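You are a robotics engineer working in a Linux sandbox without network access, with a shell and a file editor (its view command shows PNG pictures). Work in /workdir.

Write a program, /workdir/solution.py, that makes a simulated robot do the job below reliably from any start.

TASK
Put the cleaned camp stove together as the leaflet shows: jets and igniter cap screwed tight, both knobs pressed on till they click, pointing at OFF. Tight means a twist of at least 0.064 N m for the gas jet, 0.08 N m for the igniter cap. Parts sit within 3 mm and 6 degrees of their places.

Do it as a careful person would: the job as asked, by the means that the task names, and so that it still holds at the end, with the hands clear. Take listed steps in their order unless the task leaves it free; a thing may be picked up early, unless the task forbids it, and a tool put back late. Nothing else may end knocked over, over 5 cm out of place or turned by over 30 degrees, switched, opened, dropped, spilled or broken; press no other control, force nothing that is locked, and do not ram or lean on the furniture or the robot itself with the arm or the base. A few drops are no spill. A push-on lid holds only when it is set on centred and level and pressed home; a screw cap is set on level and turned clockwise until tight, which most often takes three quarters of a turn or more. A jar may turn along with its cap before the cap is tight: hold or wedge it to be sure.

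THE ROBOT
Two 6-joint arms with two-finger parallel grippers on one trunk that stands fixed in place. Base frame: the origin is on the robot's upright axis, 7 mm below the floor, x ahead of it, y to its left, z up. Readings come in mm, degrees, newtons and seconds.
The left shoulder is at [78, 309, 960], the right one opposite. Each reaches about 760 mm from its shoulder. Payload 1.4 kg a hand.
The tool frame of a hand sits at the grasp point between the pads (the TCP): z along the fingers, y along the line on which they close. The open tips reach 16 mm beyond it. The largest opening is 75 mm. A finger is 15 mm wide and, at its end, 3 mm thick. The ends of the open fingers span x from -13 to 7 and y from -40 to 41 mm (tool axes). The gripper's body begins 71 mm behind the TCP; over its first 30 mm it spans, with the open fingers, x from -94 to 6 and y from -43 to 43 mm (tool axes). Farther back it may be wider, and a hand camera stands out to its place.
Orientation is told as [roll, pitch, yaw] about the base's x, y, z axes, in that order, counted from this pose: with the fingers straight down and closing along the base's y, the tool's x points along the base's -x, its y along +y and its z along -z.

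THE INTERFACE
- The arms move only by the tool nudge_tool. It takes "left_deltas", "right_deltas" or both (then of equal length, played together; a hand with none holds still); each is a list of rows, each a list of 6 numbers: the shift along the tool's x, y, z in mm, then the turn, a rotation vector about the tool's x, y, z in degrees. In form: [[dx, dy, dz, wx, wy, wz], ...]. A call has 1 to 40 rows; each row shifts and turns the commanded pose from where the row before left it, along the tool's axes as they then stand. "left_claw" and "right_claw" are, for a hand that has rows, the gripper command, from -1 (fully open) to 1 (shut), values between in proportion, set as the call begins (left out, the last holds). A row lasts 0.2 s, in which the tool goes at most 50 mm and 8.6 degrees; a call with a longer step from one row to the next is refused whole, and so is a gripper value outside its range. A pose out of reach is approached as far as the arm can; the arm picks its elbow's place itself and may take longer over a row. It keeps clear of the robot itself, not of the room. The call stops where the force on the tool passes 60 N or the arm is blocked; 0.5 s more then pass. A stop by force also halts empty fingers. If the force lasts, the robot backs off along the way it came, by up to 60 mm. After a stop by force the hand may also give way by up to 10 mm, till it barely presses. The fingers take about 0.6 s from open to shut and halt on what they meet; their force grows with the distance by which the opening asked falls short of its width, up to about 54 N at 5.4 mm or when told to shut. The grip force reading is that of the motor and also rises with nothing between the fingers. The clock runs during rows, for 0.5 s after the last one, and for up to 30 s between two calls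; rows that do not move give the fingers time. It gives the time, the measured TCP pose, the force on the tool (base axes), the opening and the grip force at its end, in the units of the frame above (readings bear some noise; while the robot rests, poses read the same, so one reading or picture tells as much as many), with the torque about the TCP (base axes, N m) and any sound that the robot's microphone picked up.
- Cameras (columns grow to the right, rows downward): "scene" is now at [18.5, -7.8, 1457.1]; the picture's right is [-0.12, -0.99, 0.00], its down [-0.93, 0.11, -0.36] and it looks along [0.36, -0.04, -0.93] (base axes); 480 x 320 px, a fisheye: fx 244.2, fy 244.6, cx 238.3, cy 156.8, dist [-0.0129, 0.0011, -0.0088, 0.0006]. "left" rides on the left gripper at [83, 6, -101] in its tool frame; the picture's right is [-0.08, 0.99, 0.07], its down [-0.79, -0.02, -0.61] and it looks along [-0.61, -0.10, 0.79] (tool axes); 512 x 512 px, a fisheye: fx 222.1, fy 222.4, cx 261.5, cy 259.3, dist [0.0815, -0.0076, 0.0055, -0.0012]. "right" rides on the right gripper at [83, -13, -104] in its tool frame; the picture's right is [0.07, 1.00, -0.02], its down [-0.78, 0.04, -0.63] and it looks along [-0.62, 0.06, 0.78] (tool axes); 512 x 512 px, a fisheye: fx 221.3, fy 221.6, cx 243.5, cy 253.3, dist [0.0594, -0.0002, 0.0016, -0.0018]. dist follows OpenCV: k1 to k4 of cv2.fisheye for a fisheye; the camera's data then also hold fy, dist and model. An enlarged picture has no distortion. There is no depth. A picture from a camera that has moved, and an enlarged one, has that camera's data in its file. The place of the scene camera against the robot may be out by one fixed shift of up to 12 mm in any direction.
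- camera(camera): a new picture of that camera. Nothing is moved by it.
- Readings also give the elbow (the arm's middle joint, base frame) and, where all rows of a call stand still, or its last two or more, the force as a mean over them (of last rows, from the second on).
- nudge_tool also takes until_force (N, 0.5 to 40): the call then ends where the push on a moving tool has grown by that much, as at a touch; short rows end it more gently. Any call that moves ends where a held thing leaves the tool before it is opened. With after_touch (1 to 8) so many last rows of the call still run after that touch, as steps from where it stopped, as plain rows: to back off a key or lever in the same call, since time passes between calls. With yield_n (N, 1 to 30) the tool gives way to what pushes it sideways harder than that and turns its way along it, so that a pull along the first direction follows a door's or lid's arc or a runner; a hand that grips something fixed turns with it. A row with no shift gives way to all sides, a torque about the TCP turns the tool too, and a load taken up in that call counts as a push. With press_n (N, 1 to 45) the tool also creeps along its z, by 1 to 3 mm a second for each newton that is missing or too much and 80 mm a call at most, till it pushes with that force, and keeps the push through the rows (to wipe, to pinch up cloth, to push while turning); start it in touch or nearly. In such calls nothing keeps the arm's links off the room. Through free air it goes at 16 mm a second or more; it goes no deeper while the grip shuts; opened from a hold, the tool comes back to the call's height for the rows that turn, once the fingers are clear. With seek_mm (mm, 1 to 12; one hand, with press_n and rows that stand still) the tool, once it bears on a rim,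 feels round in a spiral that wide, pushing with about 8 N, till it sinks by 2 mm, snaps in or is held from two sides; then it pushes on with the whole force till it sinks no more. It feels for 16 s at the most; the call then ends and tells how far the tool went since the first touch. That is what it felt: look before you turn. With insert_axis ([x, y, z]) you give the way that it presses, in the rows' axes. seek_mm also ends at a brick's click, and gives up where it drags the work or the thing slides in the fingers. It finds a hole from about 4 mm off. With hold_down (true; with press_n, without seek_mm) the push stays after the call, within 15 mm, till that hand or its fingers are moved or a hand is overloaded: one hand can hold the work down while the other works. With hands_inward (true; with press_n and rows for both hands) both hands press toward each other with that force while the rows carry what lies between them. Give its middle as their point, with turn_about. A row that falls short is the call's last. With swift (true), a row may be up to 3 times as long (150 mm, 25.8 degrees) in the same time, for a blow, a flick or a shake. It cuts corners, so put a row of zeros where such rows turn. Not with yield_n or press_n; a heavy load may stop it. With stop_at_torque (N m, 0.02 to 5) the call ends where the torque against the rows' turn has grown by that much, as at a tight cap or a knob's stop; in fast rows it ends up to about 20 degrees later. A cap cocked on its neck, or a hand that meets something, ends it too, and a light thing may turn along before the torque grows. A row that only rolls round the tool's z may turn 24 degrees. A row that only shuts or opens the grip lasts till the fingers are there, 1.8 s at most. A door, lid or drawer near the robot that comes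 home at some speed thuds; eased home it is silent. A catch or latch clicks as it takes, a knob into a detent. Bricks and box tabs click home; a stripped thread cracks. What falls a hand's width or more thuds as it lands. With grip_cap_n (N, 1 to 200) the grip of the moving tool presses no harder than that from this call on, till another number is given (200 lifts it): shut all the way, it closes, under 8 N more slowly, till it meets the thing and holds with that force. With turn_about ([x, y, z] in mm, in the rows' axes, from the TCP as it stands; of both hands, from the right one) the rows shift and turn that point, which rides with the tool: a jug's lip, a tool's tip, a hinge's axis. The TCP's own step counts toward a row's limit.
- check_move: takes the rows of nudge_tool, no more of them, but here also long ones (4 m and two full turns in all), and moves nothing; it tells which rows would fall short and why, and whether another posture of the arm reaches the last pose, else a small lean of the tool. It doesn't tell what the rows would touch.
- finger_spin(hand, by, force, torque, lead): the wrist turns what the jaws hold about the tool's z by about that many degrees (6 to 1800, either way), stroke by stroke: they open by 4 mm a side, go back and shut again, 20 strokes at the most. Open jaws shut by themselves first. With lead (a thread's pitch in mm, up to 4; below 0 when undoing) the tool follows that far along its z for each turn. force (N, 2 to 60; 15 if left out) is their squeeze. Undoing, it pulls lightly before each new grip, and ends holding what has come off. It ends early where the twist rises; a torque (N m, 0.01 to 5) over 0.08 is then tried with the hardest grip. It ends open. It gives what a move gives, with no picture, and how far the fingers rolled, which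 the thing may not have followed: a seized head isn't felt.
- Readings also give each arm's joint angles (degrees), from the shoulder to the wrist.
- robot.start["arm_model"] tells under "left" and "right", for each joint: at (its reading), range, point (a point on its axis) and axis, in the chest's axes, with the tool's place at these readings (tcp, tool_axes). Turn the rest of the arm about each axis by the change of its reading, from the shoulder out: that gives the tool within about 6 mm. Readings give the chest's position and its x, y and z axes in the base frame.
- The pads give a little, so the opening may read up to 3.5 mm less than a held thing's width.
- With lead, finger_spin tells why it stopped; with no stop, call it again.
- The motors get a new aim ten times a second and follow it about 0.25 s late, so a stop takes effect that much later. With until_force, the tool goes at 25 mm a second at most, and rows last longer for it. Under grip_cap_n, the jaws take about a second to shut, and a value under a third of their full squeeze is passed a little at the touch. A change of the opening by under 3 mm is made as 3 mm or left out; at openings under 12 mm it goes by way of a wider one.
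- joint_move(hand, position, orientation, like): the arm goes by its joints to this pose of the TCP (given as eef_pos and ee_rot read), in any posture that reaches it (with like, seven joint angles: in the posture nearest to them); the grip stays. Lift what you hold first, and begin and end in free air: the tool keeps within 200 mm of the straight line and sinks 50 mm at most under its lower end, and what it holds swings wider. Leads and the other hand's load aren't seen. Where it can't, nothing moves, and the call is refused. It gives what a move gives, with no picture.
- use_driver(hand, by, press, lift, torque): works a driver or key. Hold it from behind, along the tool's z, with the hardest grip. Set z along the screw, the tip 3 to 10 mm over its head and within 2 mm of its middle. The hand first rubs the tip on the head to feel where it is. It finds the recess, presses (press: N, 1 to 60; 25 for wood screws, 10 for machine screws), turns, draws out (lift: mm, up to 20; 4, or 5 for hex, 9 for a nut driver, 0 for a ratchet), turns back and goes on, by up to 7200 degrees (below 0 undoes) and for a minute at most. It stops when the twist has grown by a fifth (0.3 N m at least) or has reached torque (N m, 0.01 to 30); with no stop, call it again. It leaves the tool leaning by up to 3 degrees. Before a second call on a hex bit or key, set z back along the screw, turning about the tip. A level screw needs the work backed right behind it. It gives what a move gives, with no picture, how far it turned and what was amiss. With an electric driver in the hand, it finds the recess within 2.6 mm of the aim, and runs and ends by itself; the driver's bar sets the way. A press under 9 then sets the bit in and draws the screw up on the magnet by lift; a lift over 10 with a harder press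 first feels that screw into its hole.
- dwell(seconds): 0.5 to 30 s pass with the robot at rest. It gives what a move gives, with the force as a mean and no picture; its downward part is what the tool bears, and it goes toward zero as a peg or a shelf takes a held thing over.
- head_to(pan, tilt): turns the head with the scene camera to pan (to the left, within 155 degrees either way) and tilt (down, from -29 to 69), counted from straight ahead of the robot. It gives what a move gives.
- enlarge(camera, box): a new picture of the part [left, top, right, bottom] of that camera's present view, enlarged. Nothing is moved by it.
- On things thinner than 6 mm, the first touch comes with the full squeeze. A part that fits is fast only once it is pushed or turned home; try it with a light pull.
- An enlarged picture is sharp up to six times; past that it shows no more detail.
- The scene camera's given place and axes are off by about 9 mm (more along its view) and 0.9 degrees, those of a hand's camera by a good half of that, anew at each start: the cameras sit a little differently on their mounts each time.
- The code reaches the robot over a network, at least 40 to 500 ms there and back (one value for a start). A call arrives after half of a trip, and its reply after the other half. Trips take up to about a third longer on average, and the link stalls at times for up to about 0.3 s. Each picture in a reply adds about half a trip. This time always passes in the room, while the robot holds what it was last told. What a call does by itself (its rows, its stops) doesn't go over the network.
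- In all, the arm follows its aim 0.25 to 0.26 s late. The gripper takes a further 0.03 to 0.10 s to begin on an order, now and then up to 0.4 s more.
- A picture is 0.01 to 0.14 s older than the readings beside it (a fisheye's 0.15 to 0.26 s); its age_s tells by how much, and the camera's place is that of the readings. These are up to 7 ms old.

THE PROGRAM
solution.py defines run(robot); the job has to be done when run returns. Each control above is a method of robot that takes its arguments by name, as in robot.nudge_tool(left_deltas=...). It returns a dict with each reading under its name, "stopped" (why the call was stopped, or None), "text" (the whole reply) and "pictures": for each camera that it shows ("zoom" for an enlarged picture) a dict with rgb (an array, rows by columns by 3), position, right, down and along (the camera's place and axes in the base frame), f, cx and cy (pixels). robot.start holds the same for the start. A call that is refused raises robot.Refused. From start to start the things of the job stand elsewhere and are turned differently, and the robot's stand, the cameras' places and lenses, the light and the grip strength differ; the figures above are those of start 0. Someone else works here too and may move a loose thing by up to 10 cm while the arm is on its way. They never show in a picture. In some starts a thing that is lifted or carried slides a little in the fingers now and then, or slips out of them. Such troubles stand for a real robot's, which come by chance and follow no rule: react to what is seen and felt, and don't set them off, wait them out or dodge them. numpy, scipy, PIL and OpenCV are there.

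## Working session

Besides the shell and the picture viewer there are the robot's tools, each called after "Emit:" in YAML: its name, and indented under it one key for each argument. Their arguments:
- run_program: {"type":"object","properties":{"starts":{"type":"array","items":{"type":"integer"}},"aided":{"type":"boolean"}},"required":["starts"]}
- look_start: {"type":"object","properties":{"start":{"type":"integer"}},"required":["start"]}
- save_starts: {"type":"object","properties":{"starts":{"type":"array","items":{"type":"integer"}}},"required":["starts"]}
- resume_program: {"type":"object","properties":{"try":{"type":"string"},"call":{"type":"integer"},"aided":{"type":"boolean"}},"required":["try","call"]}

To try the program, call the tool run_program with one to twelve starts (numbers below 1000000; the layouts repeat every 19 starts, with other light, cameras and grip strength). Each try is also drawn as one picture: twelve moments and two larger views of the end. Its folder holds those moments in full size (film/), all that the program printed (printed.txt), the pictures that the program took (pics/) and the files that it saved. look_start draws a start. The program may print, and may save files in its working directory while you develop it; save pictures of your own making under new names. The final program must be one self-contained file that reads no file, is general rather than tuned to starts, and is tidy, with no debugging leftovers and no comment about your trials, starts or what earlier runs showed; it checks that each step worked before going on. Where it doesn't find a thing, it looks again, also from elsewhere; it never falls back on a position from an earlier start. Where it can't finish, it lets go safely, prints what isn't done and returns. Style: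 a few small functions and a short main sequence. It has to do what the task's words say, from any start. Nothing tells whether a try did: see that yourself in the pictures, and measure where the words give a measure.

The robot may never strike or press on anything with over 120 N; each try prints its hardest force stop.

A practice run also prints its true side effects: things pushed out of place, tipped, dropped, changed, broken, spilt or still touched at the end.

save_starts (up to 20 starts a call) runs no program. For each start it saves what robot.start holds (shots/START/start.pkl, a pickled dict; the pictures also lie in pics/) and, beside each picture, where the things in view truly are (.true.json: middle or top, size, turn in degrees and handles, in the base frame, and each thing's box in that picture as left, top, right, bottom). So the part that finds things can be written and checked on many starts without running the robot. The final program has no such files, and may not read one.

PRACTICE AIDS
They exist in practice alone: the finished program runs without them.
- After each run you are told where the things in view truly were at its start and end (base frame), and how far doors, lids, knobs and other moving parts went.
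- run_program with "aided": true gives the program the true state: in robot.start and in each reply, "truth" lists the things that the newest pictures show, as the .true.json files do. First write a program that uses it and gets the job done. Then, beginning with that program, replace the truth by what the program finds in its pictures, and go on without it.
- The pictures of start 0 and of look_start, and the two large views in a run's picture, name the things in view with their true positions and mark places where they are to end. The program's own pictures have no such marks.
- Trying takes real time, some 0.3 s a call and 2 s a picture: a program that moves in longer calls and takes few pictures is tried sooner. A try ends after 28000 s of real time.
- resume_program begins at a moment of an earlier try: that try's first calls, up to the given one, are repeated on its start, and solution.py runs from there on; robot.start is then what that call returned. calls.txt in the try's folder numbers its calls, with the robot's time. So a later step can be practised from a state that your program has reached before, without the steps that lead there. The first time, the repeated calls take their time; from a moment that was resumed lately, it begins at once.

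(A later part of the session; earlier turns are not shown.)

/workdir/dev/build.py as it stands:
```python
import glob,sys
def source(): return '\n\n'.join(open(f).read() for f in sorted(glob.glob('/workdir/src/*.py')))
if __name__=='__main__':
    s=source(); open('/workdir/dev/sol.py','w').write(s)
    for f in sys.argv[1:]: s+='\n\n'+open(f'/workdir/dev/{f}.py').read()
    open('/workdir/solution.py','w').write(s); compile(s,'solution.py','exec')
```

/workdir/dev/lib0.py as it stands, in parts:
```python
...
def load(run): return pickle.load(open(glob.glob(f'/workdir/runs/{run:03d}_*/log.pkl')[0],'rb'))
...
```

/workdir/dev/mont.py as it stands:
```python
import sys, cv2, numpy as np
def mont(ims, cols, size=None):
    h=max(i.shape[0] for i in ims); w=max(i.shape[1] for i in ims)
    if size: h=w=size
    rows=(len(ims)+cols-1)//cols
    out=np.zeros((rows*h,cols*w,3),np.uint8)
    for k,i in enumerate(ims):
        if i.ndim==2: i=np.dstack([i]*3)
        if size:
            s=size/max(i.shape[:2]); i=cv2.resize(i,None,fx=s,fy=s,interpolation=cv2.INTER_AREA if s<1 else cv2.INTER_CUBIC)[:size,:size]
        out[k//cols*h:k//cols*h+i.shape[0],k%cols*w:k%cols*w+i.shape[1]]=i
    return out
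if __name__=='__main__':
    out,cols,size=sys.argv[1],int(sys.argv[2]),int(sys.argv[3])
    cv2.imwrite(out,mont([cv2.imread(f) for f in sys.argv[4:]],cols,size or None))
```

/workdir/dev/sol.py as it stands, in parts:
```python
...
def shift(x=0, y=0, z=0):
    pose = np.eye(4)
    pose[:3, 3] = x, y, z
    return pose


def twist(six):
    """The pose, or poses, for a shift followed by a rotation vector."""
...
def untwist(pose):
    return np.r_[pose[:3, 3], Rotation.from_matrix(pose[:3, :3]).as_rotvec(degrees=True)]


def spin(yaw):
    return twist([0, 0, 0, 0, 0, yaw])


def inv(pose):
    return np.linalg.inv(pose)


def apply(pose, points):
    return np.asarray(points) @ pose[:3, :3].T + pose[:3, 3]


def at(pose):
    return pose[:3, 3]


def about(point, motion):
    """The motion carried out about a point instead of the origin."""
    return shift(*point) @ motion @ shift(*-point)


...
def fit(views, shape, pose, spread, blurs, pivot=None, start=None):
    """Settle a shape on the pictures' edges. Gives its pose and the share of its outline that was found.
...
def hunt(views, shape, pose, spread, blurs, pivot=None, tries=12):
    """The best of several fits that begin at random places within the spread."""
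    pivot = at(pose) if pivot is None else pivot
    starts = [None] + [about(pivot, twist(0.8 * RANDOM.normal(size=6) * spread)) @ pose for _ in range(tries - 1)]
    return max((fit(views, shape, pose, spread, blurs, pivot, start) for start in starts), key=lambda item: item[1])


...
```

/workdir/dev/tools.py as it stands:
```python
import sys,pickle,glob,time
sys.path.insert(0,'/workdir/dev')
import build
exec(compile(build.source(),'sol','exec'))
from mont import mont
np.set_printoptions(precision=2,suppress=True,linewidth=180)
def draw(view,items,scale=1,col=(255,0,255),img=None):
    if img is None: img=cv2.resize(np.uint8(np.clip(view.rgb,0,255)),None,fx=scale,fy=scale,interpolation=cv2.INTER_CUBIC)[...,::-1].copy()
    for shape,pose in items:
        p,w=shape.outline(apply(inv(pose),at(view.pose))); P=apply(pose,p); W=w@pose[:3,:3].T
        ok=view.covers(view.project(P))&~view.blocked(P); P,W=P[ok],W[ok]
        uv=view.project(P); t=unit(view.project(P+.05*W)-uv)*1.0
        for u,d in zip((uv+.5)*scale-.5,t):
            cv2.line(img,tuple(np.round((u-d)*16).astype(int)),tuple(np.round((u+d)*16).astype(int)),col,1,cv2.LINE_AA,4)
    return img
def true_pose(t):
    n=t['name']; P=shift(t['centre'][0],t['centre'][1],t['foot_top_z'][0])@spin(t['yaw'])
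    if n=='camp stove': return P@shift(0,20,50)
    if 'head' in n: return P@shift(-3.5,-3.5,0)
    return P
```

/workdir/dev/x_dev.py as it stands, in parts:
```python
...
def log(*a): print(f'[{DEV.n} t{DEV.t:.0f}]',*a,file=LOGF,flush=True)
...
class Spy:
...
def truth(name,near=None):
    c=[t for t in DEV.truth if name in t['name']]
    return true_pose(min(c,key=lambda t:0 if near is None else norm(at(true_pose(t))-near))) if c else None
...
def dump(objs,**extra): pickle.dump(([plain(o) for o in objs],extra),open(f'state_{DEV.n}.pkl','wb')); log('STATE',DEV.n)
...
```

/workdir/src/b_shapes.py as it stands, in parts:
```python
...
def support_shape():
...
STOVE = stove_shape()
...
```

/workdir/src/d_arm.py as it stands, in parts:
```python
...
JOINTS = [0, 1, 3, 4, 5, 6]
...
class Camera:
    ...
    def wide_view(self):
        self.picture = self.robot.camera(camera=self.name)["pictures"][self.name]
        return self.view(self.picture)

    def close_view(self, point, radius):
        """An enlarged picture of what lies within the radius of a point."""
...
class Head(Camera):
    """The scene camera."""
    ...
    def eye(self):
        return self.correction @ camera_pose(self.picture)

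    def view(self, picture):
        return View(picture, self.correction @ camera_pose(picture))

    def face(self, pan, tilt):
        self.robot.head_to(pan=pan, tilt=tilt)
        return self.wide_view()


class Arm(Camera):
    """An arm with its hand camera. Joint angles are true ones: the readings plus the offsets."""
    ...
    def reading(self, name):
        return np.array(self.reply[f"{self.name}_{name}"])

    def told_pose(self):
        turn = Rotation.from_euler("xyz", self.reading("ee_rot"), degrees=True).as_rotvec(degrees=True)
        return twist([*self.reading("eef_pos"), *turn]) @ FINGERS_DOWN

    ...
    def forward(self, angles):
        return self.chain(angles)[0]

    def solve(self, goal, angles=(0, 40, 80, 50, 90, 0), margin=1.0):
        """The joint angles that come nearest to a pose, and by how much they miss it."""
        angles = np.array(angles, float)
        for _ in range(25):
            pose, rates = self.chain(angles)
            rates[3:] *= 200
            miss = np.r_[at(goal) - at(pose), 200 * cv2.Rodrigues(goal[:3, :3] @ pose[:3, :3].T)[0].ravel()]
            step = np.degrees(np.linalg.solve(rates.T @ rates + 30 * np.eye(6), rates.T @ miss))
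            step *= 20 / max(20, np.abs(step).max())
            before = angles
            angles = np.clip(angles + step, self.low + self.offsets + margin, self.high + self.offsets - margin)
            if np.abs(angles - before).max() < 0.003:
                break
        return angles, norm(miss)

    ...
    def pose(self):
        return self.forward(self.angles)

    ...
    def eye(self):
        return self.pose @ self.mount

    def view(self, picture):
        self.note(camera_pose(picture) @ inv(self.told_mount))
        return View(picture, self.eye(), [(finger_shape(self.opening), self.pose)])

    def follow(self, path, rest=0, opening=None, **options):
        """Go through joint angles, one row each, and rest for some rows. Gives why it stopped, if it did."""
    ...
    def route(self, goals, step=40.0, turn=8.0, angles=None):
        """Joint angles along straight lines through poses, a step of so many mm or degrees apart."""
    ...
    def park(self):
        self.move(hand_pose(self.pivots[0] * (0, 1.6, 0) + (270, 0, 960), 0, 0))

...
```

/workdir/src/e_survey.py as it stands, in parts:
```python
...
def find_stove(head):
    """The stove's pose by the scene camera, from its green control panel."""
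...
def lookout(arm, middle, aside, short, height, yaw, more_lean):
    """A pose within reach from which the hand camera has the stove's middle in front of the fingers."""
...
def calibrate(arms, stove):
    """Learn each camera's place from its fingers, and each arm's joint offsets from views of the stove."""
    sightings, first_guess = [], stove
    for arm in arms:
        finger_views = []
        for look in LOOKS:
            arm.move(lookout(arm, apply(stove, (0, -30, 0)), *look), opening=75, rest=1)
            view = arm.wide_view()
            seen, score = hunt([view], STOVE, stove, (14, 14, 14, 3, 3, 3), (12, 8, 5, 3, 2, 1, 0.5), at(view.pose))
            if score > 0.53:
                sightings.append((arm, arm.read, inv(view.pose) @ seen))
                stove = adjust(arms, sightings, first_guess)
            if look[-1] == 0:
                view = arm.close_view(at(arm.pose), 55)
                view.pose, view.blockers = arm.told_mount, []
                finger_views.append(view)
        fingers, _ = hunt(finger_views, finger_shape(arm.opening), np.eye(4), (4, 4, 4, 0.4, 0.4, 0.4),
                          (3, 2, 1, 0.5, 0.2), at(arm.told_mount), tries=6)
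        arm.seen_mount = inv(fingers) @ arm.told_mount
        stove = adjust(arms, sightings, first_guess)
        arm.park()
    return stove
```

```bash
cd /workdir; cut -c1-200 runs/014_start2/log.txt; python3 dev/mont.py /tmp/m.png 5 400 runs/014_start2/dbg/000[3-9]*.jpg runs/014_start2/dbg/001[0-8]_0.jpg $(ls runs/014_start2/pics/*.png | tail -3)
```

```text
[6 t4]   fit#1 find_stove 0.21 [ 3.23  7.74 32.32  2.21  1.11 -2.65]
[6 t4]   fit#2 find_stove 0.67 [13.27  8.42 10.7   0.2  -1.69  0.16]
[6 t4] scene 0.6662177792743831 [-9.23  5.74 -0.43  0.    0.    0.16]
[8 t10]   fit#3 calibrate 0.63 [-1.85  8.78  2.55 -0.43 -0.33  2.43]
[11 t14]   fit#4 calibrate 0.66 [-0.49 -1.66 -0.13 -0.05  0.08  0.29]
[14 t19]   fit#5 calibrate 0.60 [-3.15 -3.2   0.23 -0.34  0.39 -0.29]
[16 t22]   fit#6 calibrate 0.64 [ 0.13  0.61  1.62 -0.25  0.08 -0.06]
[18 t26]   fit#7 calibrate 0.66 [-1.19  1.43  1.18 -0.11  0.12 -0.  ]
[20 t30]   fit#8 calibrate 0.64 [ 1.08 -0.43  1.32 -0.08 -0.16 -0.2 ]
[23 t34]   fit#9 calibrate 0.60 [ 3.44 -2.2   0.7   0.07  0.14 -0.11]
[24 t34]   fit#10 calibrate 0.26 [-0.15  1.    5.61  0.1  -0.01 -0.29]
[27 t44]   fit#11 calibrate 0.60 [16.46  6.9  29.74  1.84 -5.05 -2.47]
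[30 t49]   fit#12 calibrate 0.59 [-0.14 -1.66  1.36 -0.44 -0.05 -0.25]
[33 t54]   fit#13 calibrate 0.61 [ 8.84 -7.74  2.03 -0.34 -0.56 -0.63]
[35 t58]   fit#14 calibrate 0.62 [ 6.27 -4.96  0.02 -0.19 -0.36 -0.25]
[37 t62]   fit#15 calibrate 0.58 [ 4.98 -3.6   0.79 -0.1  -0.22 -0.17]
[39 t66]   fit#16 calibrate 0.60 [ 0.2  -1.23  2.23 -0.39  0.18  0.18]
[42 t72]   fit#17 calibrate 0.61 [-6.56  5.07  2.8  -0.06  0.24  0.07]
[43 t72]   fit#18 calibrate 0.25 [-2.65 -1.32 -1.94 -0.27 -0.14  0.67]
[44 t79] calibrated [ 7.09  4.81  2.38  0.    0.   -1.04]
[44 t79] left [ 0.53  0.59 -0.18  0.21 -0.26 -3.03] [-0.54  2.69 -4.56 -0.21 -0.3  -0.07]
[44 t79] right [-1.    1.74 -1.98  5.7  -1.12 -1.59] [ 0.5  -2.79  0.08  0.13  0.56 -0.54]
[44 t79] STATE 44
[45 t82]   err [-0.86  4.01 -2.37] [-0.5  0.4  1.1] 64.0
[46 t84]   err [0.58 3.24 0.46] [-4.6 -1.3  0.9] 64.0
[47 t85]   err [0.81 3.35 1.85] [0.4 0.3 1.7] 64.0
[49 t88]   err [1.06 2.83 1.61] [2.  1.  4.2] 50.1
[50 t89]   err [17.2   0.39  3.1 ] [ 8.5  2.9 -1.9] 50.1
[51 t89] [{'name': 'camp stove', 'centre': [641.0, -65.0, 781.0], 'size': [330.0, 233.0, 76.0], 'yaw': -162.0, 'tilt': 0, 'foot_top_z': [743.0, 819.0]}]
[52 t91]   err [32.07 -4.22  3.12] [10.3  2.4 -4.8] 50.1
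[53 t91] [{'name': 'camp stove', 'centre': [639.0, -66.0, 781.0], 'size': [330.0, 233.0, 76.0], 'yaw': -162.0, 'tilt': 0, 'foot_top_z': [743.0, 819.0]}]
[54 t94]   err [36.79 -4.66  3.62] [13.6  4.4 -6.1] 50.1
[55 t94] [{'name': 'camp stove', 'centre': [625.0, -69.0, 781.0], 'size': [330.0, 233.0, 76.0], 'yaw': -164.0, 'tilt': 0, 'foot_top_z': [743.0, 819.0]}]
[56 t96]   err [38.   -6.02  3.51] [11.   2.4 -5.1] 49.9
[57 t96] [{'name': 'camp stove', 'centre': [607.0, -72.0, 781.0], 'size': [330.0, 233.0, 76.0], 'yaw': -166.0, 'tilt': 0, 'foot_top_z': [743.0, 819.0]}]
[58 t97]   TEXT nudge_tool stopped in row 3 (right hand): the held thing left the tool; the commanded pose is now the measured one
[59 t98]   err [15.79 -2.17  0.45] [ 0.3 -0.3  0.1] 0.0
[60 t98] [{'name': 'camp stove', 'centre': [605.0, -73.0, 781.0], 'size': [330.0, 233.0, 76.0], 'yaw': -166.0, 'tilt': 0, 'foot_top_z': [743.0, 819.0]}]
[61 t101]   err [1.44 0.8  0.52] [ 4.7  1.8 -1. ] 0.0
[62 t101] [{'name': 'camp stove', 'centre': [605.0, -73.0, 781.0], 'size': [330.0, 233.0, 76.0], 'yaw': -166.0, 'tilt': 0, 'foot_top_z': [743.0, 819.0]}]
[63 t103]   err [0.41 0.6  0.15] [ 1.4  1.4 -1.8] 0.0
[64 t103] [{'name': 'camp stove', 'centre': [605.0, -73.0, 781.0], 'size': [330.0, 233.0, 76.0], 'yaw': -166.0, 'tilt': 0, 'foot_top_z': [743.0, 819.0]}]
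[65 t106]   err [ 0.05 -0.01  0.82] [ 1.7  1.4 -1.3] 64.2
[66 t107]   err [-1.91 -1.08 -0.83] [ 0.2 -1.1 -2.1] 64.2
[67 t109]   TEXT nudge_tool right hand out of reach, approached as far as the arm can: row 6 (row 6: the arm would meet the robot's body; short by 7.0 mm and 0.0 degrees)
[68 t110]   err [7.11 0.53 2.62] [0.6 0.1 0.4] 64.2
[69 t111]   TEXT nudge_tool right hand out of reach, approached as far as the arm can: row 2 (row 2: the arm would meet the robot's body; short by 21.0 mm and 6.0 degrees)
[70 t112]   err [-23.78  -2.35  78.6 ] [ 0.5  0.3 -1. ] 64.2
```

View /tmp/m.png

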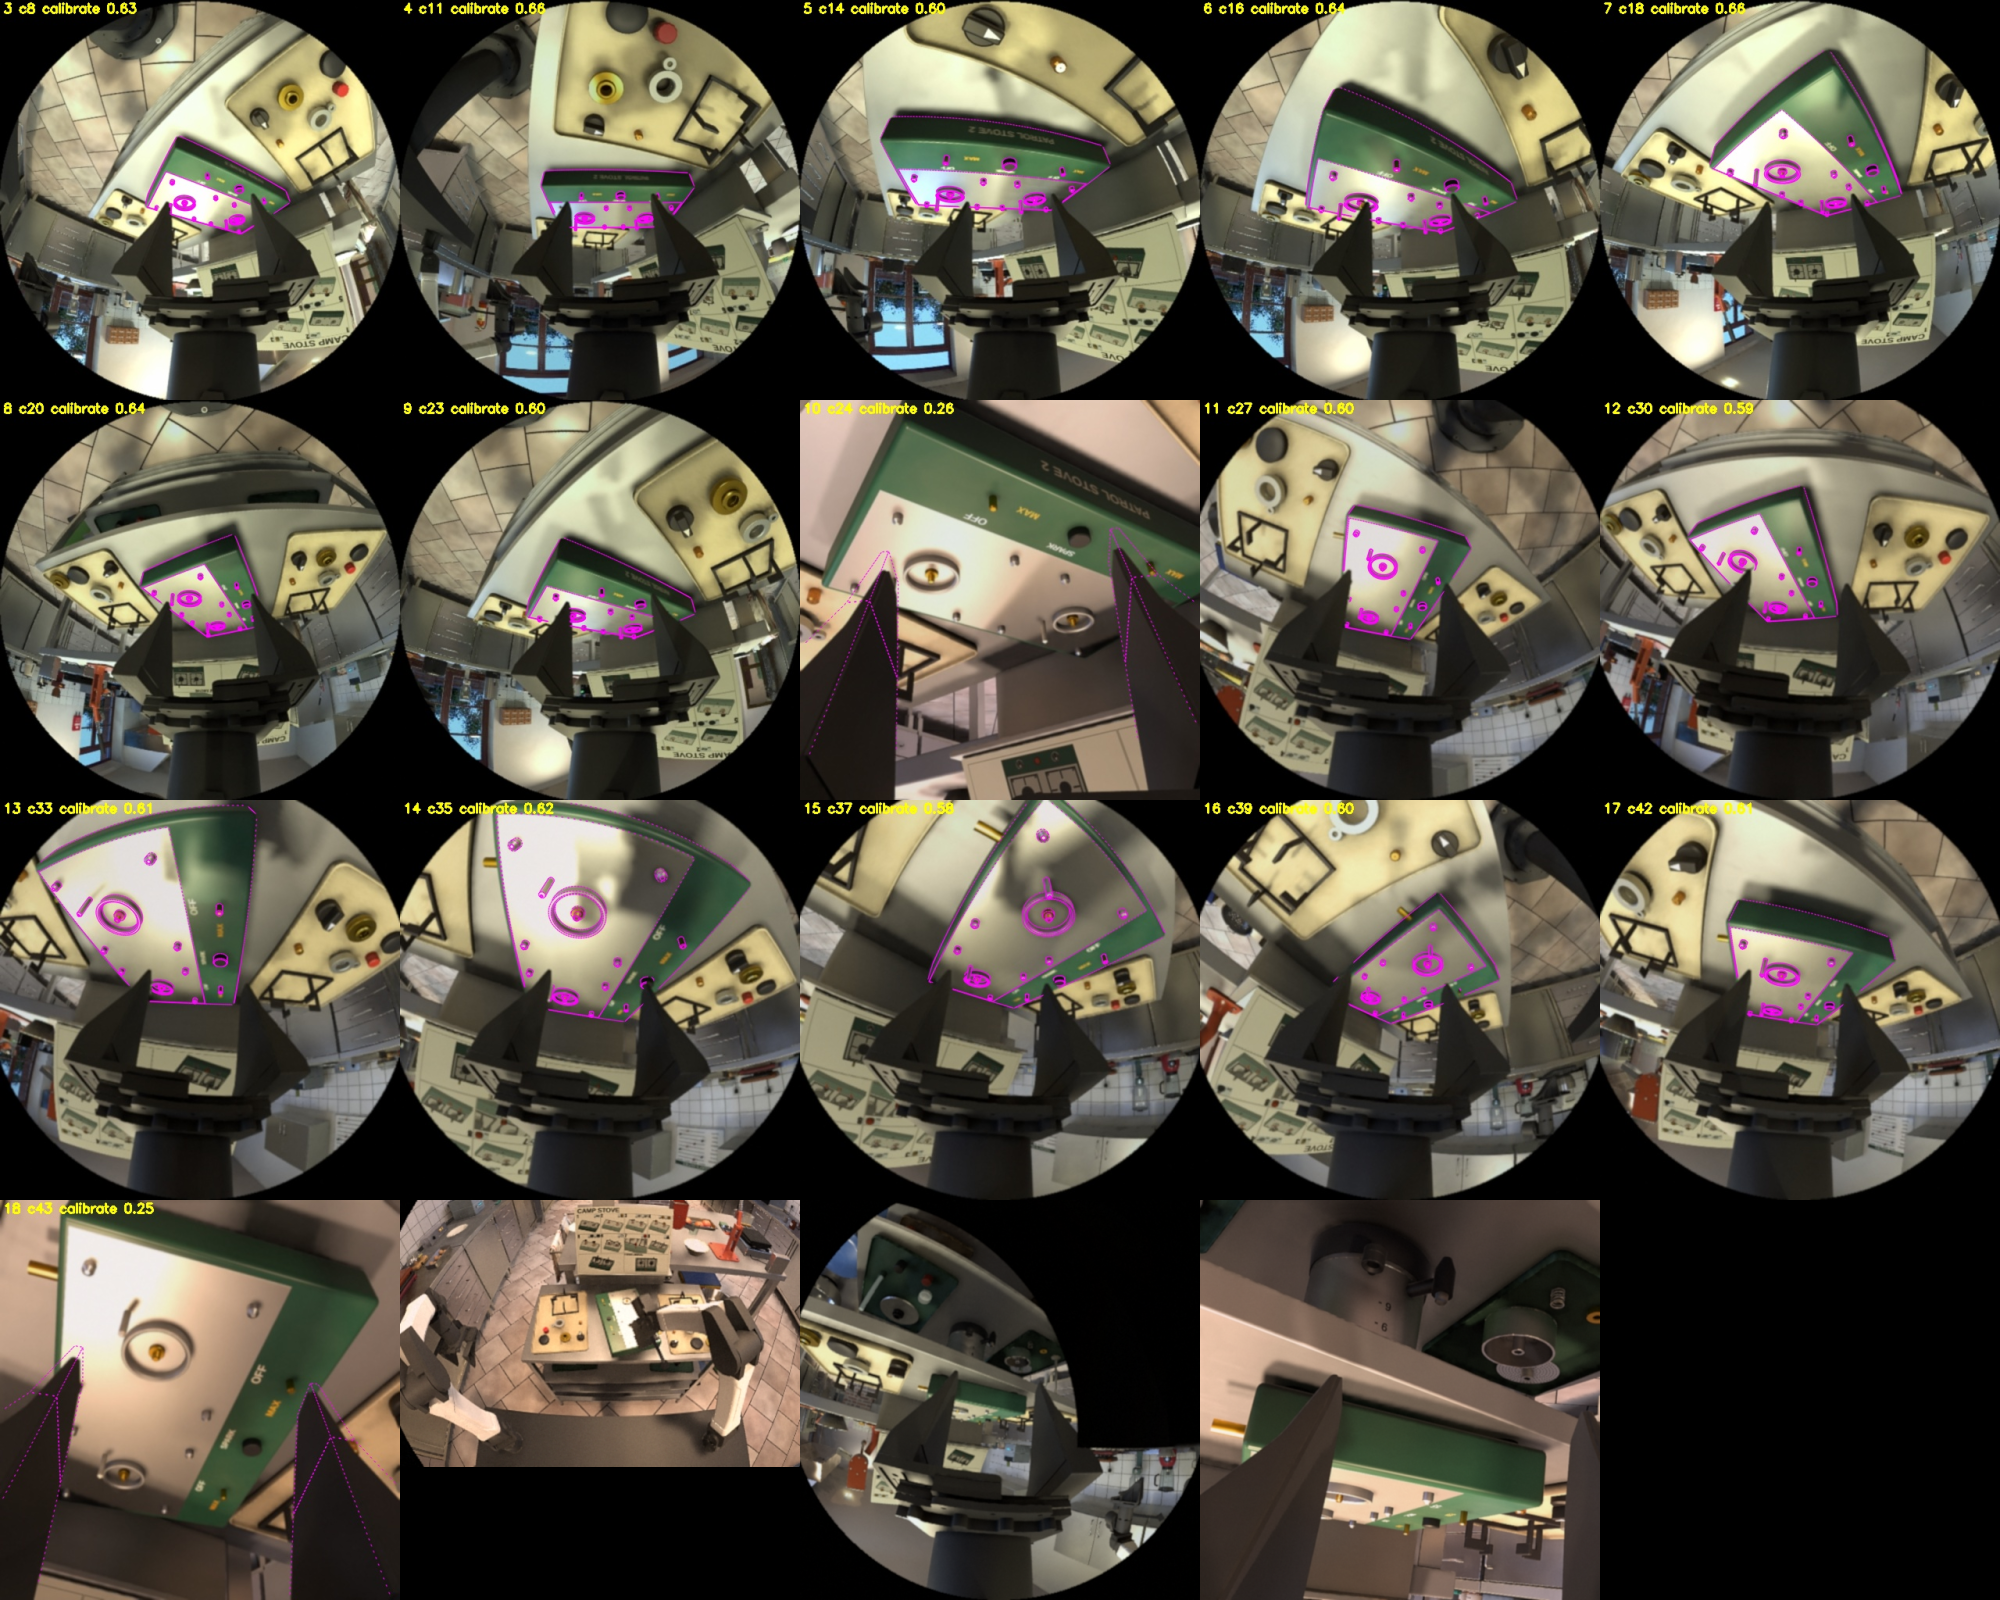

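```bash
cd /workdir/dev && cat >> tools.py <<'E'
import json
def loadpic(f):
    d=json.load(open(f[:-4]+'.json')); d['rgb']=cv2.imread(f)[...,::-1]; return d
def fake(start):
    class R: pass
    R.start=pickle.load(open(f'/workdir/shots/{start}/start.pkl','rb')); return R
E
cat > t_cal.py <<'E'
from tools import *
run='../runs/014_start2'; R=fake(2); arms=[Arm(R,n) for n in('left','right')]
d,ex=pickle.load(open(run+'/state_44.pkl','rb')); S=ex['S']; sg=[]
for a,x in zip(arms,d):
    vars(a).update(x)
    for f in sorted(glob.glob(f'{run}/pics/*_{a.name}.png'))[1:8]:
        v=a.view(loadpic(f)); P,sc=hunt([v],STOVE,S,(14,14,14,3,3,3),(8,5,3,2,1,.5),at(v.pose),5); sg.append((a,a.read,inv(v.pose)@P))
        print(f[-14:],a.read,round(sc,2),untwist(about(-at(v.pose),S@inv(P))))
pickle.dump([(a.name,r,s) for a,r,s in sg],open('/tmp/sg.pkl','wb'))
T=shift(641,-65,743)@spin(-162)@shift(0,20,50)
for a in arms:
  for mt,mr in((.01,.4),(5,.4),(5,3)):
    def f(x): return np.r_[np.ravel([untwist(inv(a.forward(r+x[:6])@a.told_mount@twist(x[6:12]))@T@shift(*x[12:15])@spin(x[15])@inv(s))/np.repeat((.8,.15),3) for b,r,s in sg if b is a]),x/np.r_[[3]*6,[mt]*3,[mr]*3,1,1,1,.4]]
    r=least_squares(f,np.zeros(16)); print(a.name,r.x,np.std(r.fun[:42].reshape(7,6)*np.repeat((.8,.15),3),axis=0))
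E
python3 t_cal.py
```

```text
s/009_left.png [31.48 34.34 64.28 62.91 89.87 -0.04] 0.63 [ 0.25  1.15  1.05 -0.2   0.21  0.03]
s/012_left.png [ 14.92  42.57  57.96  63.55  74.02 -42.72] 0.66 [ 3.3   0.86  1.29 -0.03  0.03 -0.25]
s/016_left.png [ 22.9   57.37  44.48  48.43  75.68 -22.06] 0.6 [ 0.41  0.36  0.46  0.1  -0.11  0.12]
s/019_left.png [31.75 54.8  54.69 41.36 89.96  2.42] 0.64 [-0.1  -0.52 -0.86  0.09  0.03 -0.02]
s/021_left.png [ 40.42  55.61  47.48  46.48 104.66  26.5 ] 0.66 [ 0.16 -0.53 -1.49 -0.03 -0.05 -0.05]
s/024_left.png [ 47.99  42.14  58.23  63.2  106.54  47.71] 0.64 [-1.48 -0.33 -0.02  0.04  0.1   0.16]
s/027_left.png [31.34 34.97 85.04 32.76 90.41  3.04] 0.6 [-1.09  0.53 -0.11 -0.04 -0.13  0.12]
/033_right.png [23.06 36.15 61.76 67.65 89.8   0.23] 0.6 [ 5.26 -1.9   1.04 -0.26 -0.37 -0.27]
/036_right.png [ 39.34  46.79  47.83  67.55 103.99  47.73] 0.59 [ 5.72 -2.83  0.61  0.15 -0.21 -0.09]
/040_right.png [ 31.95  58.32  39.94  52.19 103.09  27.7 ] 0.61 [-3.3   0.25  1.5   0.08  0.25  0.29]
/043_right.png [23.5  58.93 41.6  51.28 90.67  2.93] 0.62 [-2.71  0.51  1.24 -0.05  0.17  0.13]
/045_right.png [ 15.39  58.15  39.9   51.55  78.9  -21.33] 0.58 [-3.64  2.15  0.73 -0.14  0.21  0.16]
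/048_right.png [  8.    46.73  47.29  67.45  77.92 -42.15] 0.6 [-1.04  1.32 -2.34  0.14 -0.02 -0.13]
/052_right.png [ 23.63  22.31 103.37  22.18  90.99   2.48] 0.61 [ 3.27 -4.64 -1.53  0.03 -0.19 -0.04]
left [-0.06  0.81 -0.74  0.53 -0.24 -2.72 -0.   -0.   -0.   -0.17 -0.16 -0.02 -1.62  1.95 -1.33 -0.08] [1.79 0.86 0.82 0.08 0.15 0.13]
left [-0.04  0.98 -0.44  0.01 -0.24 -2.76 -0.28  1.05 -5.76 -0.13 -0.16 -0.05  0.46 -0.67 -0.44 -0.11] [0.59 0.64 0.82 0.08 0.16 0.13]
left [-0.05  0.99 -0.45  0.02 -0.23 -2.1   1.28  1.   -5.86 -0.11 -0.57  0.49  0.47 -0.68 -0.45 -0.13] [0.6  0.64 0.81 0.08 0.16 0.13]
right [-0.57  2.69 -2.71  5.47 -1.05 -0.84  0.    0.    0.    0.13  0.66 -0.84  3.28 -0.49  0.39 -1.06] [2.9  2.14 2.36 0.19 0.22 0.1 ]
right [-0.85  2.76 -2.16  4.89 -1.07 -1.21  6.32  6.1   1.96  0.16 -0.11 -0.22 -0.08 -1.15  1.12 -1.99] [2.09 1.86 2.23 0.19 0.19 0.14]
right [-0.87  2.76 -2.16  4.88 -1.09  0.64  3.01  5.76  1.81  0.12  0.95 -1.7  -0.08 -1.18  1.12 -2.05] [2.06 1.84 2.23 0.19 0.19 0.15]
```

```bash
cd /workdir/dev && cat > t_cal2.py <<'E'
from tools import *
run='../runs/014_start2'; R=fake(2); a=Arm(R,'right')
sg=[(r,s) for n,r,s in pickle.load(open('/tmp/sg.pkl','rb')) if n=='right']
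T=shift(641,-65,743)@spin(-162)@shift(0,20,50)
print(untwist(a.told_mount))
def f(x,j=None):
    o=[]
    for r,s in sg:
        q=r+x[:6]; s=s.copy()
        if j is not None and j<6: q[j]+=x[16]*.01*(r[j]-sg[0][0][j])
        if j==6: s[:3,3]*=1+x[16]*.01
        if j is not None and j>6: q[j-7]+=x[16]*.1*np.sign(r[j-7]-(last[j-7] if len(o) else a.zero[j-7]))
        last=r
        o.append(untwist(inv(a.forward(q)@a.told_mount@twist(x[6:12]))@T@shift(*x[12:15])@spin(x[15])@inv(s))/np.repeat((.8,.15),3))
    return np.r_[np.ravel(o),x/np.r_[[3]*6,[5]*3,[.5]*3,1,1,1,.4,10]]
for j in [None]+list(range(13)):
    r=least_squares(f,np.zeros(17),args=(j,)); E=r.fun[:42].reshape(7,6)*np.repeat((.8,.15),3); print(j,round(r.cost),r.x,np.std(E,axis=0))
    if j is None: print(E)
E
python3 t_cal2.py; cat ../runs/014_start2/pics/043_right.json; echo; cat ../runs/014_start2/pics/019_left.json
```

```text
[  74.94  -10.42 -102.21  -29.18  -27.06   77.79]
None 102 [-0.85  2.76 -2.16  4.88 -1.08 -1.14  6.25  6.09  1.96  0.16 -0.08 -0.28 -0.08 -1.16  1.12 -2.    0.  ] [2.08 1.86 2.23 0.19 0.19 0.14]
[[-2.76  1.75 -0.13 -0.2  -0.35  0.07]
 [ 0.17  2.61  2.16 -0.16  0.04  0.24]
 [ 1.73 -0.08 -3.58  0.25  0.28 -0.12]
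 [ 1.11  0.31 -2.46  0.17  0.12 -0.07]
 [ 2.11  0.5  -0.47  0.24  0.12 -0.15]
 [ 1.3  -1.53  1.65 -0.13 -0.08  0.15]
 [-3.52 -3.4   2.88 -0.16 -0.13 -0.13]]
0 101 [-0.85  2.88 -2.35  4.93 -1.08 -1.15  6.29  5.67  1.14  0.18 -0.07 -0.27  0.2  -1.14  1.08 -1.99 -0.75] [2.07 1.87 2.13 0.19 0.21 0.14]
1 101 [-0.86  2.96 -2.32  4.93 -1.08 -1.14  6.28  6.24  1.74  0.14 -0.08 -0.28 -0.3  -1.17  1.03 -2.01 -0.49] [2.09 1.75 2.08 0.24 0.2  0.14]
2 102 [-0.85  2.63 -1.9   4.72 -1.08 -1.15  6.2   6.26  1.85  0.18 -0.07 -0.27  0.14 -1.15  1.1  -1.99 -0.23] [2.08 1.93 2.23 0.17 0.19 0.14]
3 102 [-0.85  2.76 -2.18  4.9  -1.08 -1.14  6.25  6.02  2.01  0.16 -0.08 -0.28 -0.08 -1.16  1.12 -2.   -0.05] [2.08 1.86 2.23 0.19 0.19 0.14]
4 102 [-0.85  2.79 -2.16  5.03 -1.07 -1.15  6.21  6.25  2.24 -0.04 -0.1  -0.29  0.05 -1.15  1.07 -2.   -1.21] [2.07 1.85 2.23 0.19 0.18 0.15]
5 102 [-0.85  2.76 -2.16  4.86 -1.08 -1.14  6.25  6.09  1.86  0.18 -0.08 -0.28 -0.06 -1.16  1.11 -2.   -0.09] [2.08 1.86 2.23 0.19 0.19 0.15]
6 84 [-0.78  2.31 -1.89  4.94 -1.09 -1.14  6.97  3.2  -5.8   0.26 -0.06 -0.28  2.02 -1.03  0.12 -1.92  2.83] [2.03 1.91 1.27 0.2  0.18 0.14]
7 69 [-0.93  2.96 -2.59  5.07 -1.12 -1.89  4.37  4.47  0.57  0.17  0.1  -0.12  0.26 -0.72  0.93 -1.25 -3.19] [1.07 1.82 1.78 0.21 0.2  0.19]
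8 95 [-0.88  2.88 -2.23  4.84 -1.17 -1.18  6.32  6.54  1.89  0.18 -0.16 -0.35 -0.49 -1.18  1.07 -2.   -1.35] [2.1  1.57 2.07 0.22 0.19 0.14]
9 99 [-0.85  2.86 -2.42  5.07 -1.14 -1.12  6.18  5.74  2.2   0.16 -0.15 -0.33 -0.26 -1.18  1.14 -2.03  1.15] [2.06 1.63 2.22 0.23 0.19 0.13]
10 100 [-0.82  2.71 -2.03  4.85 -1.3  -1.19  5.52  6.01  1.76  0.23 -0.28 -0.41  0.05 -1.13  1.   -1.96  1.79] [2.   1.83 2.29 0.19 0.18 0.14]
11 100 [-0.86  2.73 -2.17  4.81 -1.03 -1.14  6.29  5.89  1.85  0.28 -0.08 -0.28 -0.14 -1.16  1.12 -2.01  1.47] [2.03 1.86 2.17 0.18 0.19 0.16]
12 102 [-0.85  2.76 -2.16  4.88 -1.08 -1.14  6.24  6.09  1.96  0.16 -0.08 -0.28 -0.08 -1.16  1.12 -2.   -0.01] [2.08 1.86 2.23 0.19 0.19 0.14]
{"position": [481.9, -122.1, 932.4], "right": [-0.4622, 0.8831, -0.0809], "down": [0.3445, 0.2629, 0.9013], "along": [0.8172, 0.3886, -0.4258], "f": 223.0, "cx": 254.1, "cy": 240.7, "fy": 223.3, "dist": [0.0714, -0.0092, 0.0066, -0.0023], "model": "fisheye", "age_s": 0.199}
{"position": [435.6, 72.0, 907.3], "right": [0.6149, 0.7885, 0.0067], "down": [0.3377, -0.271, 0.9014], "along": [0.7126, -0.5521, -0.433], "f": 211.5, "cx": 255.5, "cy": 258.0, "fy": 211.7, "dist": [0.0446, 0.0155, 0.0012, -0.0007], "model": "fisheye", "age_s": 0.198}
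```

```bash
cd /workdir/dev && cat > t_cal2.py <<'E'
from tools import *
run='../runs/014_start2'; R=fake(2); a=Arm(R,'right')
sg=[(r,s) for n,r,s in pickle.load(open('/tmp/sg.pkl','rb')) if n=='right']
T=shift(641,-65,743)@spin(-162)@shift(0,20,50)
def f(x,pr):
    o=[]
    for r,s in sg:
        q=r+x[:6]; q=q+x[18:24]*np.sign(r-(last if len(o) else a.zero)); last=r
        o.append(untwist(inv(a.forward(q)@a.told_mount@twist(x[6:12]))@T@twist(x[12:18])@inv(s))/np.repeat((.8,.15),3))
    return np.r_[np.ravel(o),x/np.r_[[3]*6,[5]*3,[.5]*3,pr]]
for pr in ([50,50,50,.01,.01,5]+[.001]*6,[50,50,50,3,3,5]+[.001]*6,[50,50,50,.01,.01,5]+[.2]*6):
    r=least_squares(f,np.zeros(24),args=(pr,)); E=r.fun[:42].reshape(7,6)*np.repeat((.8,.15),3); print(round(r.cost),r.x,np.std(E,axis=0))
E
python3 t_cal2.py
```

```text
67 [  0.17   1.63  -2.98   6.82  -1.09  -0.12  10.14  15.81  -6.22   0.22  -0.34  -0.55   6.85 -13.91  25.77   0.     0.    -2.02  -0.    -0.     0.     0.     0.     0.  ] [1.46 1.25 1.79 0.2  0.15 0.22]
66 [  0.18   1.3   -2.99   6.89  -0.86  -0.28   9.77  15.4   -6.13   0.1   -0.36  -0.56   6.01 -12.73  29.28   0.23   0.41  -1.93  -0.    -0.     0.     0.     0.     0.  ] [1.51 1.1  1.75 0.2  0.16 0.22]
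41 [ -0.1    2.19  -3.33   6.58  -1.33  -1.53   5.51  11.58  -5.97   0.28  -0.2   -0.37   5.32 -10.18  19.59  -0.    -0.    -0.85  -0.32  -0.08   0.09   0.08  -0.01  -0.16] [0.97 0.91 1.19 0.24 0.14 0.09]
```

```bash
cd /workdir/dev && cat > t_cal3.py <<'E'
from tools import *
run='../runs/014_start2'; R=fake(2); arms=[Arm(R,n) for n in('left','right')]
d,ex=pickle.load(open(run+'/state_44.pkl','rb')); S=ex['S']
SG=pickle.load(open('/tmp/sg.pkl','rb')); ims=[]
for a,x in zip(arms,d):
    vars(a).update(x); sg=[s for n,r,s in SG if n==a.name]
    V=[a.view(loadpic(f)) for f in sorted(glob.glob(f'{run}/pics/*_{a.name}.png'))[1:8]]
    for k in range(3):
      o=[]
      for dd in(-6,-3,0,3,6):
        e=np.eye(3)[k]*dd; t=[]
        for v,s in zip(V,sg):
            c,f=v.centre,v.focal; v.centre,v.focal=c+e[:2],f+e[2]
            t.append(fit([v],STOVE,v.pose@s,(14,14,14,3,3,3),(4,2,1,.3),at(v.pose))[1]); v.centre,v.focal=c,f
        o.append(np.mean(t)*100)
      print(a.name,'uvf'[k],np.array(o))
ims=[draw(V[i],[(STOVE,V[i].pose@sg[i])],2)[:640] for i in(0,3,4,6)]
cv2.imwrite('/tmp/m.png',mont(ims,2))
E
python3 t_cal3.py
```

```text
left u [62.47 63.15 63.11 62.81 60.58]
left v [61.44 63.26 63.11 63.   56.06]
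left f [61.84 62.69 63.11 63.17 62.73]
right u [58.71 59.67 59.97 59.81 59.52]
right v [59.75 59.86 59.97 59.85 59.72]
right f [58.96 59.69 59.97 59.61 58.68]
```

View /tmp/m.png

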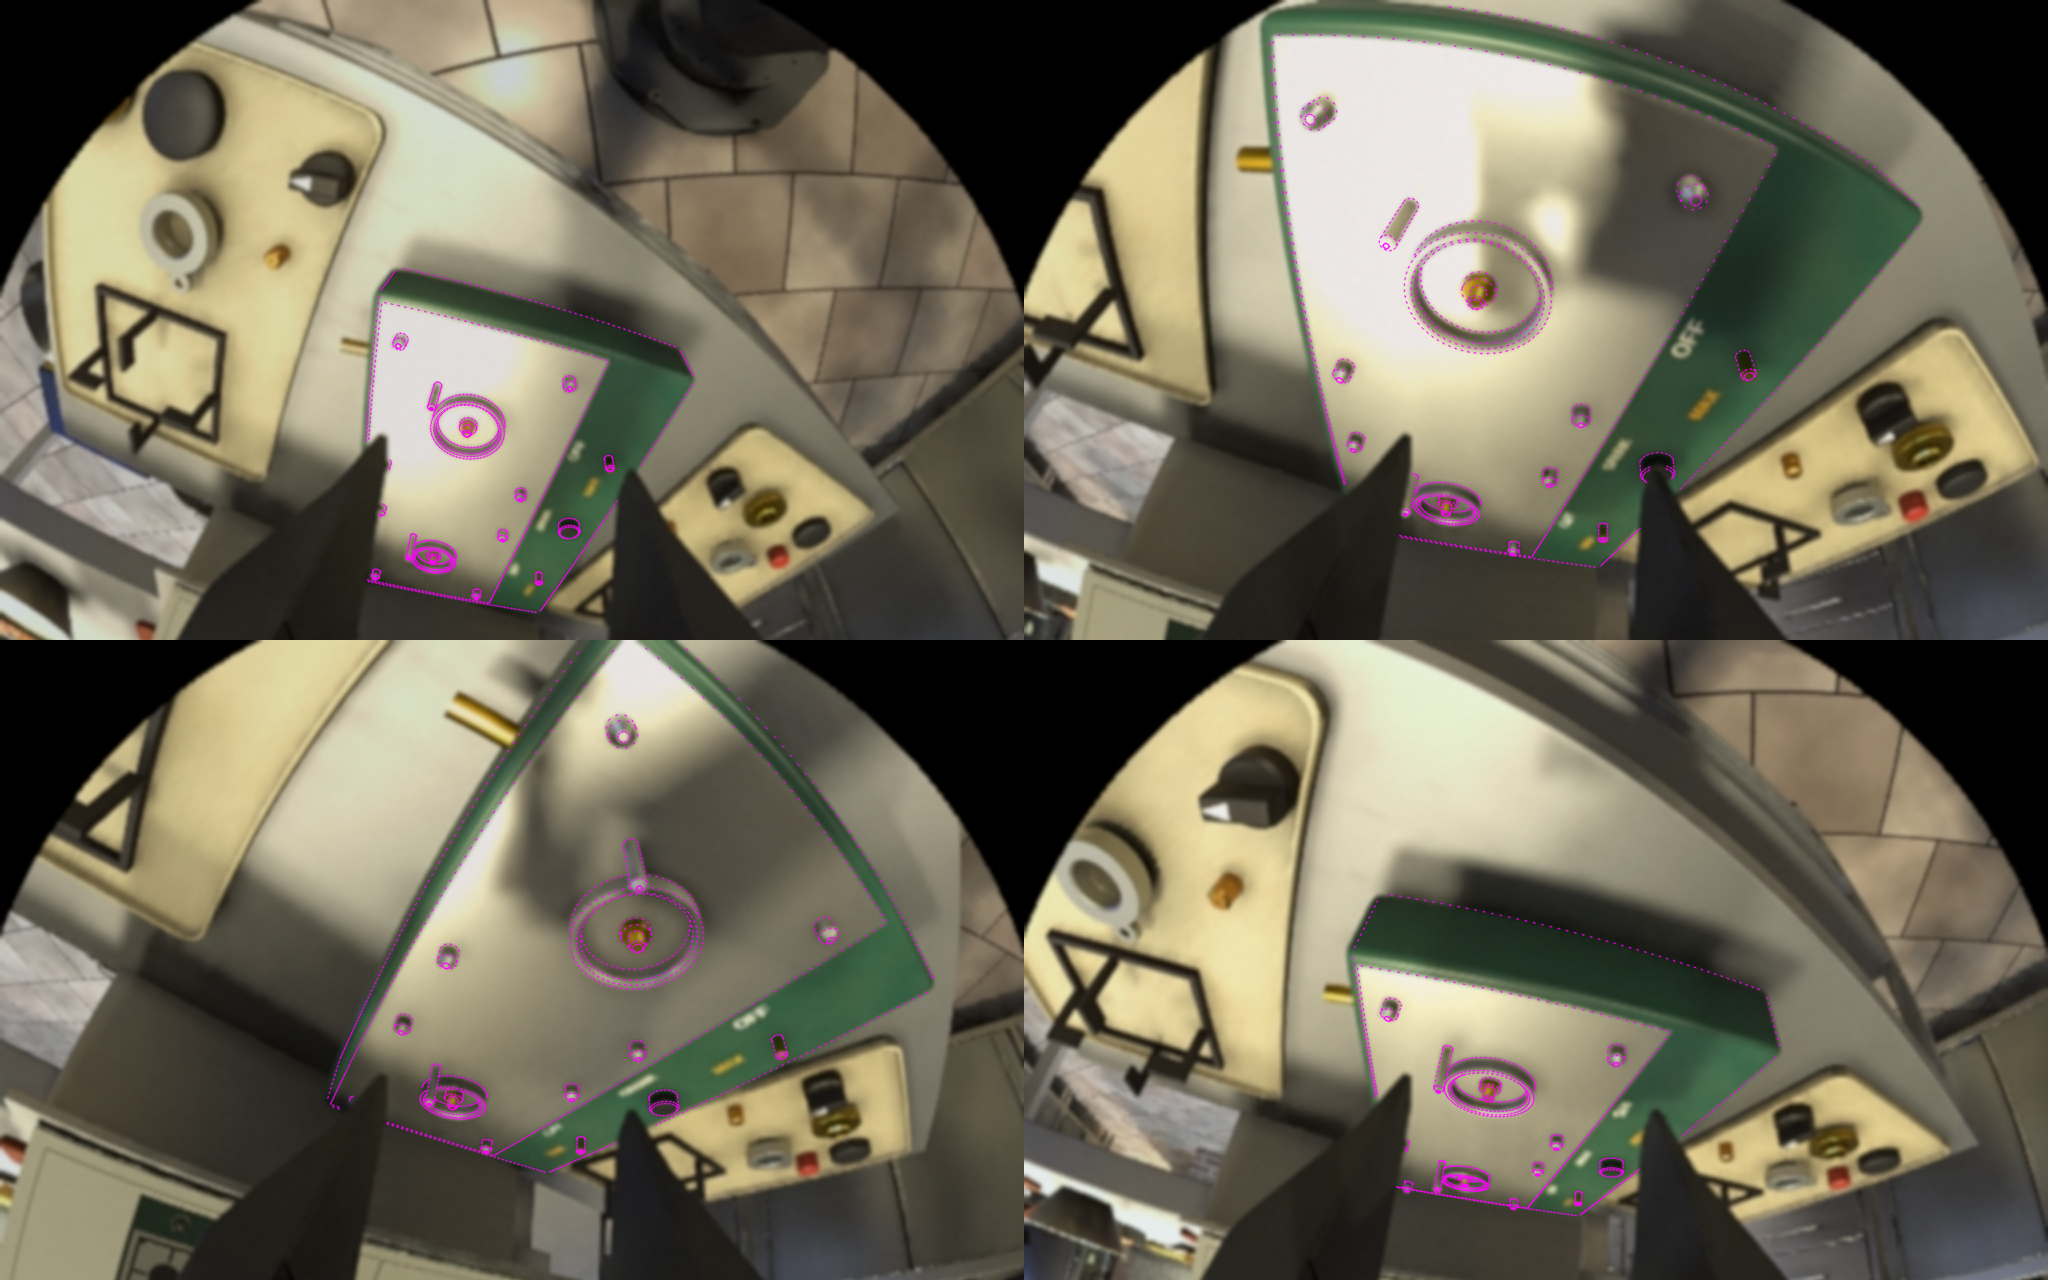

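```bash
cd /workdir/dev && cat > t_cal2.py <<'E'
from tools import *
import copy
R=fake(2); a=Arm(R,'right')
d,ex=pickle.load(open('../runs/010_start2/state_88.pkl','rb')); a.reply=d[1]['reply']
print(untwist(inv(a.forward(a.reading('joint angles')[JOINTS]))@a.told_pose()), untwist(inv(a.told_mount)@d[1]['told_mount']))
sg=[(r,s) for n,r,s in pickle.load(open('/tmp/sg.pkl','rb')) if n=='right']
T=shift(641,-65,743)@spin(-162)@shift(0,20,50)
def f(x,j,k):
    o=[]; b=copy.copy(a); b.pivots=a.pivots.copy(); b.axes=a.axes.copy()
    Rz=spin(a.zero[0]); E=about(a.pivots[j],Rz@twist(np.eye(6)[k]*x[17])@inv(Rz))
    b.pivots[j:]=apply(E,a.pivots[j:]); b.axes[j:]=a.axes[j:]@E[:3,:3].T; b.rest=E@a.rest
    for r,s in sg:
        q=r+x[:6]; q[0]+=x[16]*np.sign(r-(last if len(o) else a.zero))[0]; last=r
        o.append(untwist(inv(b.forward(q)@a.told_mount@twist(x[6:12]))@T@shift(*x[12:15])@spin(x[15])@inv(s))/np.repeat((.8,.15),3))
    return np.r_[np.ravel(o),x/np.r_[[3]*6,[5]*3,[.5]*3,1,1,1,.4,.2,30]]
O=[]
for j in range(6):
  for k in range(6):
    r=least_squares(f,np.zeros(18),args=(j,k)); E=r.fun[:42].reshape(7,6)*np.repeat((.8,.15),3); O.append((round(r.cost),j,k,r.x,np.std(E,axis=0)))
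for o in sorted(O,key=lambda o:o[0])[:6]: print(*o)
E
python3 t_cal2.py
```

```text
[-0.14  0.28  0.24 -0.02 -0.01 -0.04] [-0. -0.  0. -0.  0. -0.]
57 1 1 [  1.44   2.78  -2.36   5.05  -1.11  -0.86   0.41   3.95   0.65   0.2   -0.31  -0.29  -0.32  -0.07   1.07  -0.13  -0.22 -20.05] [0.49 1.66 1.98 0.21 0.14 0.17]
57 2 1 [  1.44   2.78  -2.36   5.05  -1.11  -0.86   0.41   3.95   0.65   0.2   -0.31  -0.29  -0.32  -0.07   1.07  -0.13  -0.22 -20.05] [0.49 1.66 1.98 0.21 0.14 0.17]
57 3 1 [  1.44   2.78  -2.36   5.05  -1.11  -0.86   0.41   3.95   0.65   0.2   -0.31  -0.29  -0.32  -0.07   1.07  -0.13  -0.22 -20.05] [0.49 1.66 1.98 0.21 0.14 0.17]
57 4 1 [  1.44   2.78  -2.36   5.05  -1.11  -0.86   0.41   3.95   0.65   0.2   -0.31  -0.29  -0.32  -0.07   1.07  -0.13  -0.22 -20.05] [0.49 1.66 1.98 0.21 0.14 0.17]
59 2 2 [-0.91  3.21 -2.63  4.78 -1.11 -1.88  4.04  7.98 -1.38  0.25  0.11 -0.11  2.17 -0.64 -0.07 -1.25 -0.29 -4.76] [1.12 1.74 1.01 0.21 0.17 0.19]
60 5 1 [-0.    2.9  -2.51  5.05 -0.98 -1.44  3.69  4.53  0.63  0.17  0.03 -0.14  0.04 -0.49  0.99 -0.86 -0.27 -8.46] [0.82 1.69 1.81 0.21 0.17 0.16]
```

```bash
cd /workdir && python3 - <<'E'
s=open('src/e_survey.py').read()
s=s.replace("arm.close_view(at(arm.pose), 55)","arm.close_view(apply(arm.pose, (0, 0, -15)), 70)").replace("(3, 2, 1, 0.5, 0.2), at(arm.told_mount), tries=6)","(6, 4, 2, 1, 0.5, 0.2), at(arm.told_mount))")
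open('src/e_survey.py','w').write(s)
E
cat > dev/x_id.py <<'E'
def run(robot):
    robot=Spy(robot)
    arms=[Arm(robot,n) for n in('left','right')]
    for a in arms: a.park()
    head=Head(robot); head.face(0,52)
    S0,sc=find_stove(head); T=truth('camp stove'); log('scene',sc,untwist(inv(T)@S0))
    S=calibrate(arms,S0); log('calibrated',untwist(inv(T)@S)); D=[]
    for a in arms: log(a.name,a.offsets,untwist(inv(a.told_mount)@a.mount))
    head.wide_view(); sup=[truth('support',np.array([650,y,750])) for y in(300,-300)]
    dump(arms+[head],S=S); r=np.random.default_rng(3); SUP=support_shape()
    for a,U in zip(arms,sup):
        for i in range(26):
            shape,P,m=(STOVE,S,apply(S,(0,-30,0))) if i<20 else (SUP,U,at(U)+(0,0,40))
            q=a.solve(lookout(a,m,(x:=r.uniform(-12,12)),r.uniform(-10,190),r.uniform(45,160),-3*x+r.uniform(-20,20),r.uniform(0,15)),a.aim)[0]
            path=a.route([a.forward(q+np.array([1.5,0,0,0,2,2]))])
            a.follow(path+[path[-1],q],rest=2); v=a.wide_view()
            seen,sc=hunt([v],shape,P,(8,8,8,1,1,1),(8,5,3,2,1,.5,.3),at(v.pose),4)
            D.append(dict(arm=a.name,read=a.read,seen=inv(v.pose)@seen,sc=sc,T=T if i<20 else U,i=i,r=a.reply,sent=a.sent))
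        a.park()
    pickle.dump(D,open('cal.pkl','wb'))
E
python3 dev/build.py x_dev x_id
```

```text
(no output)
```

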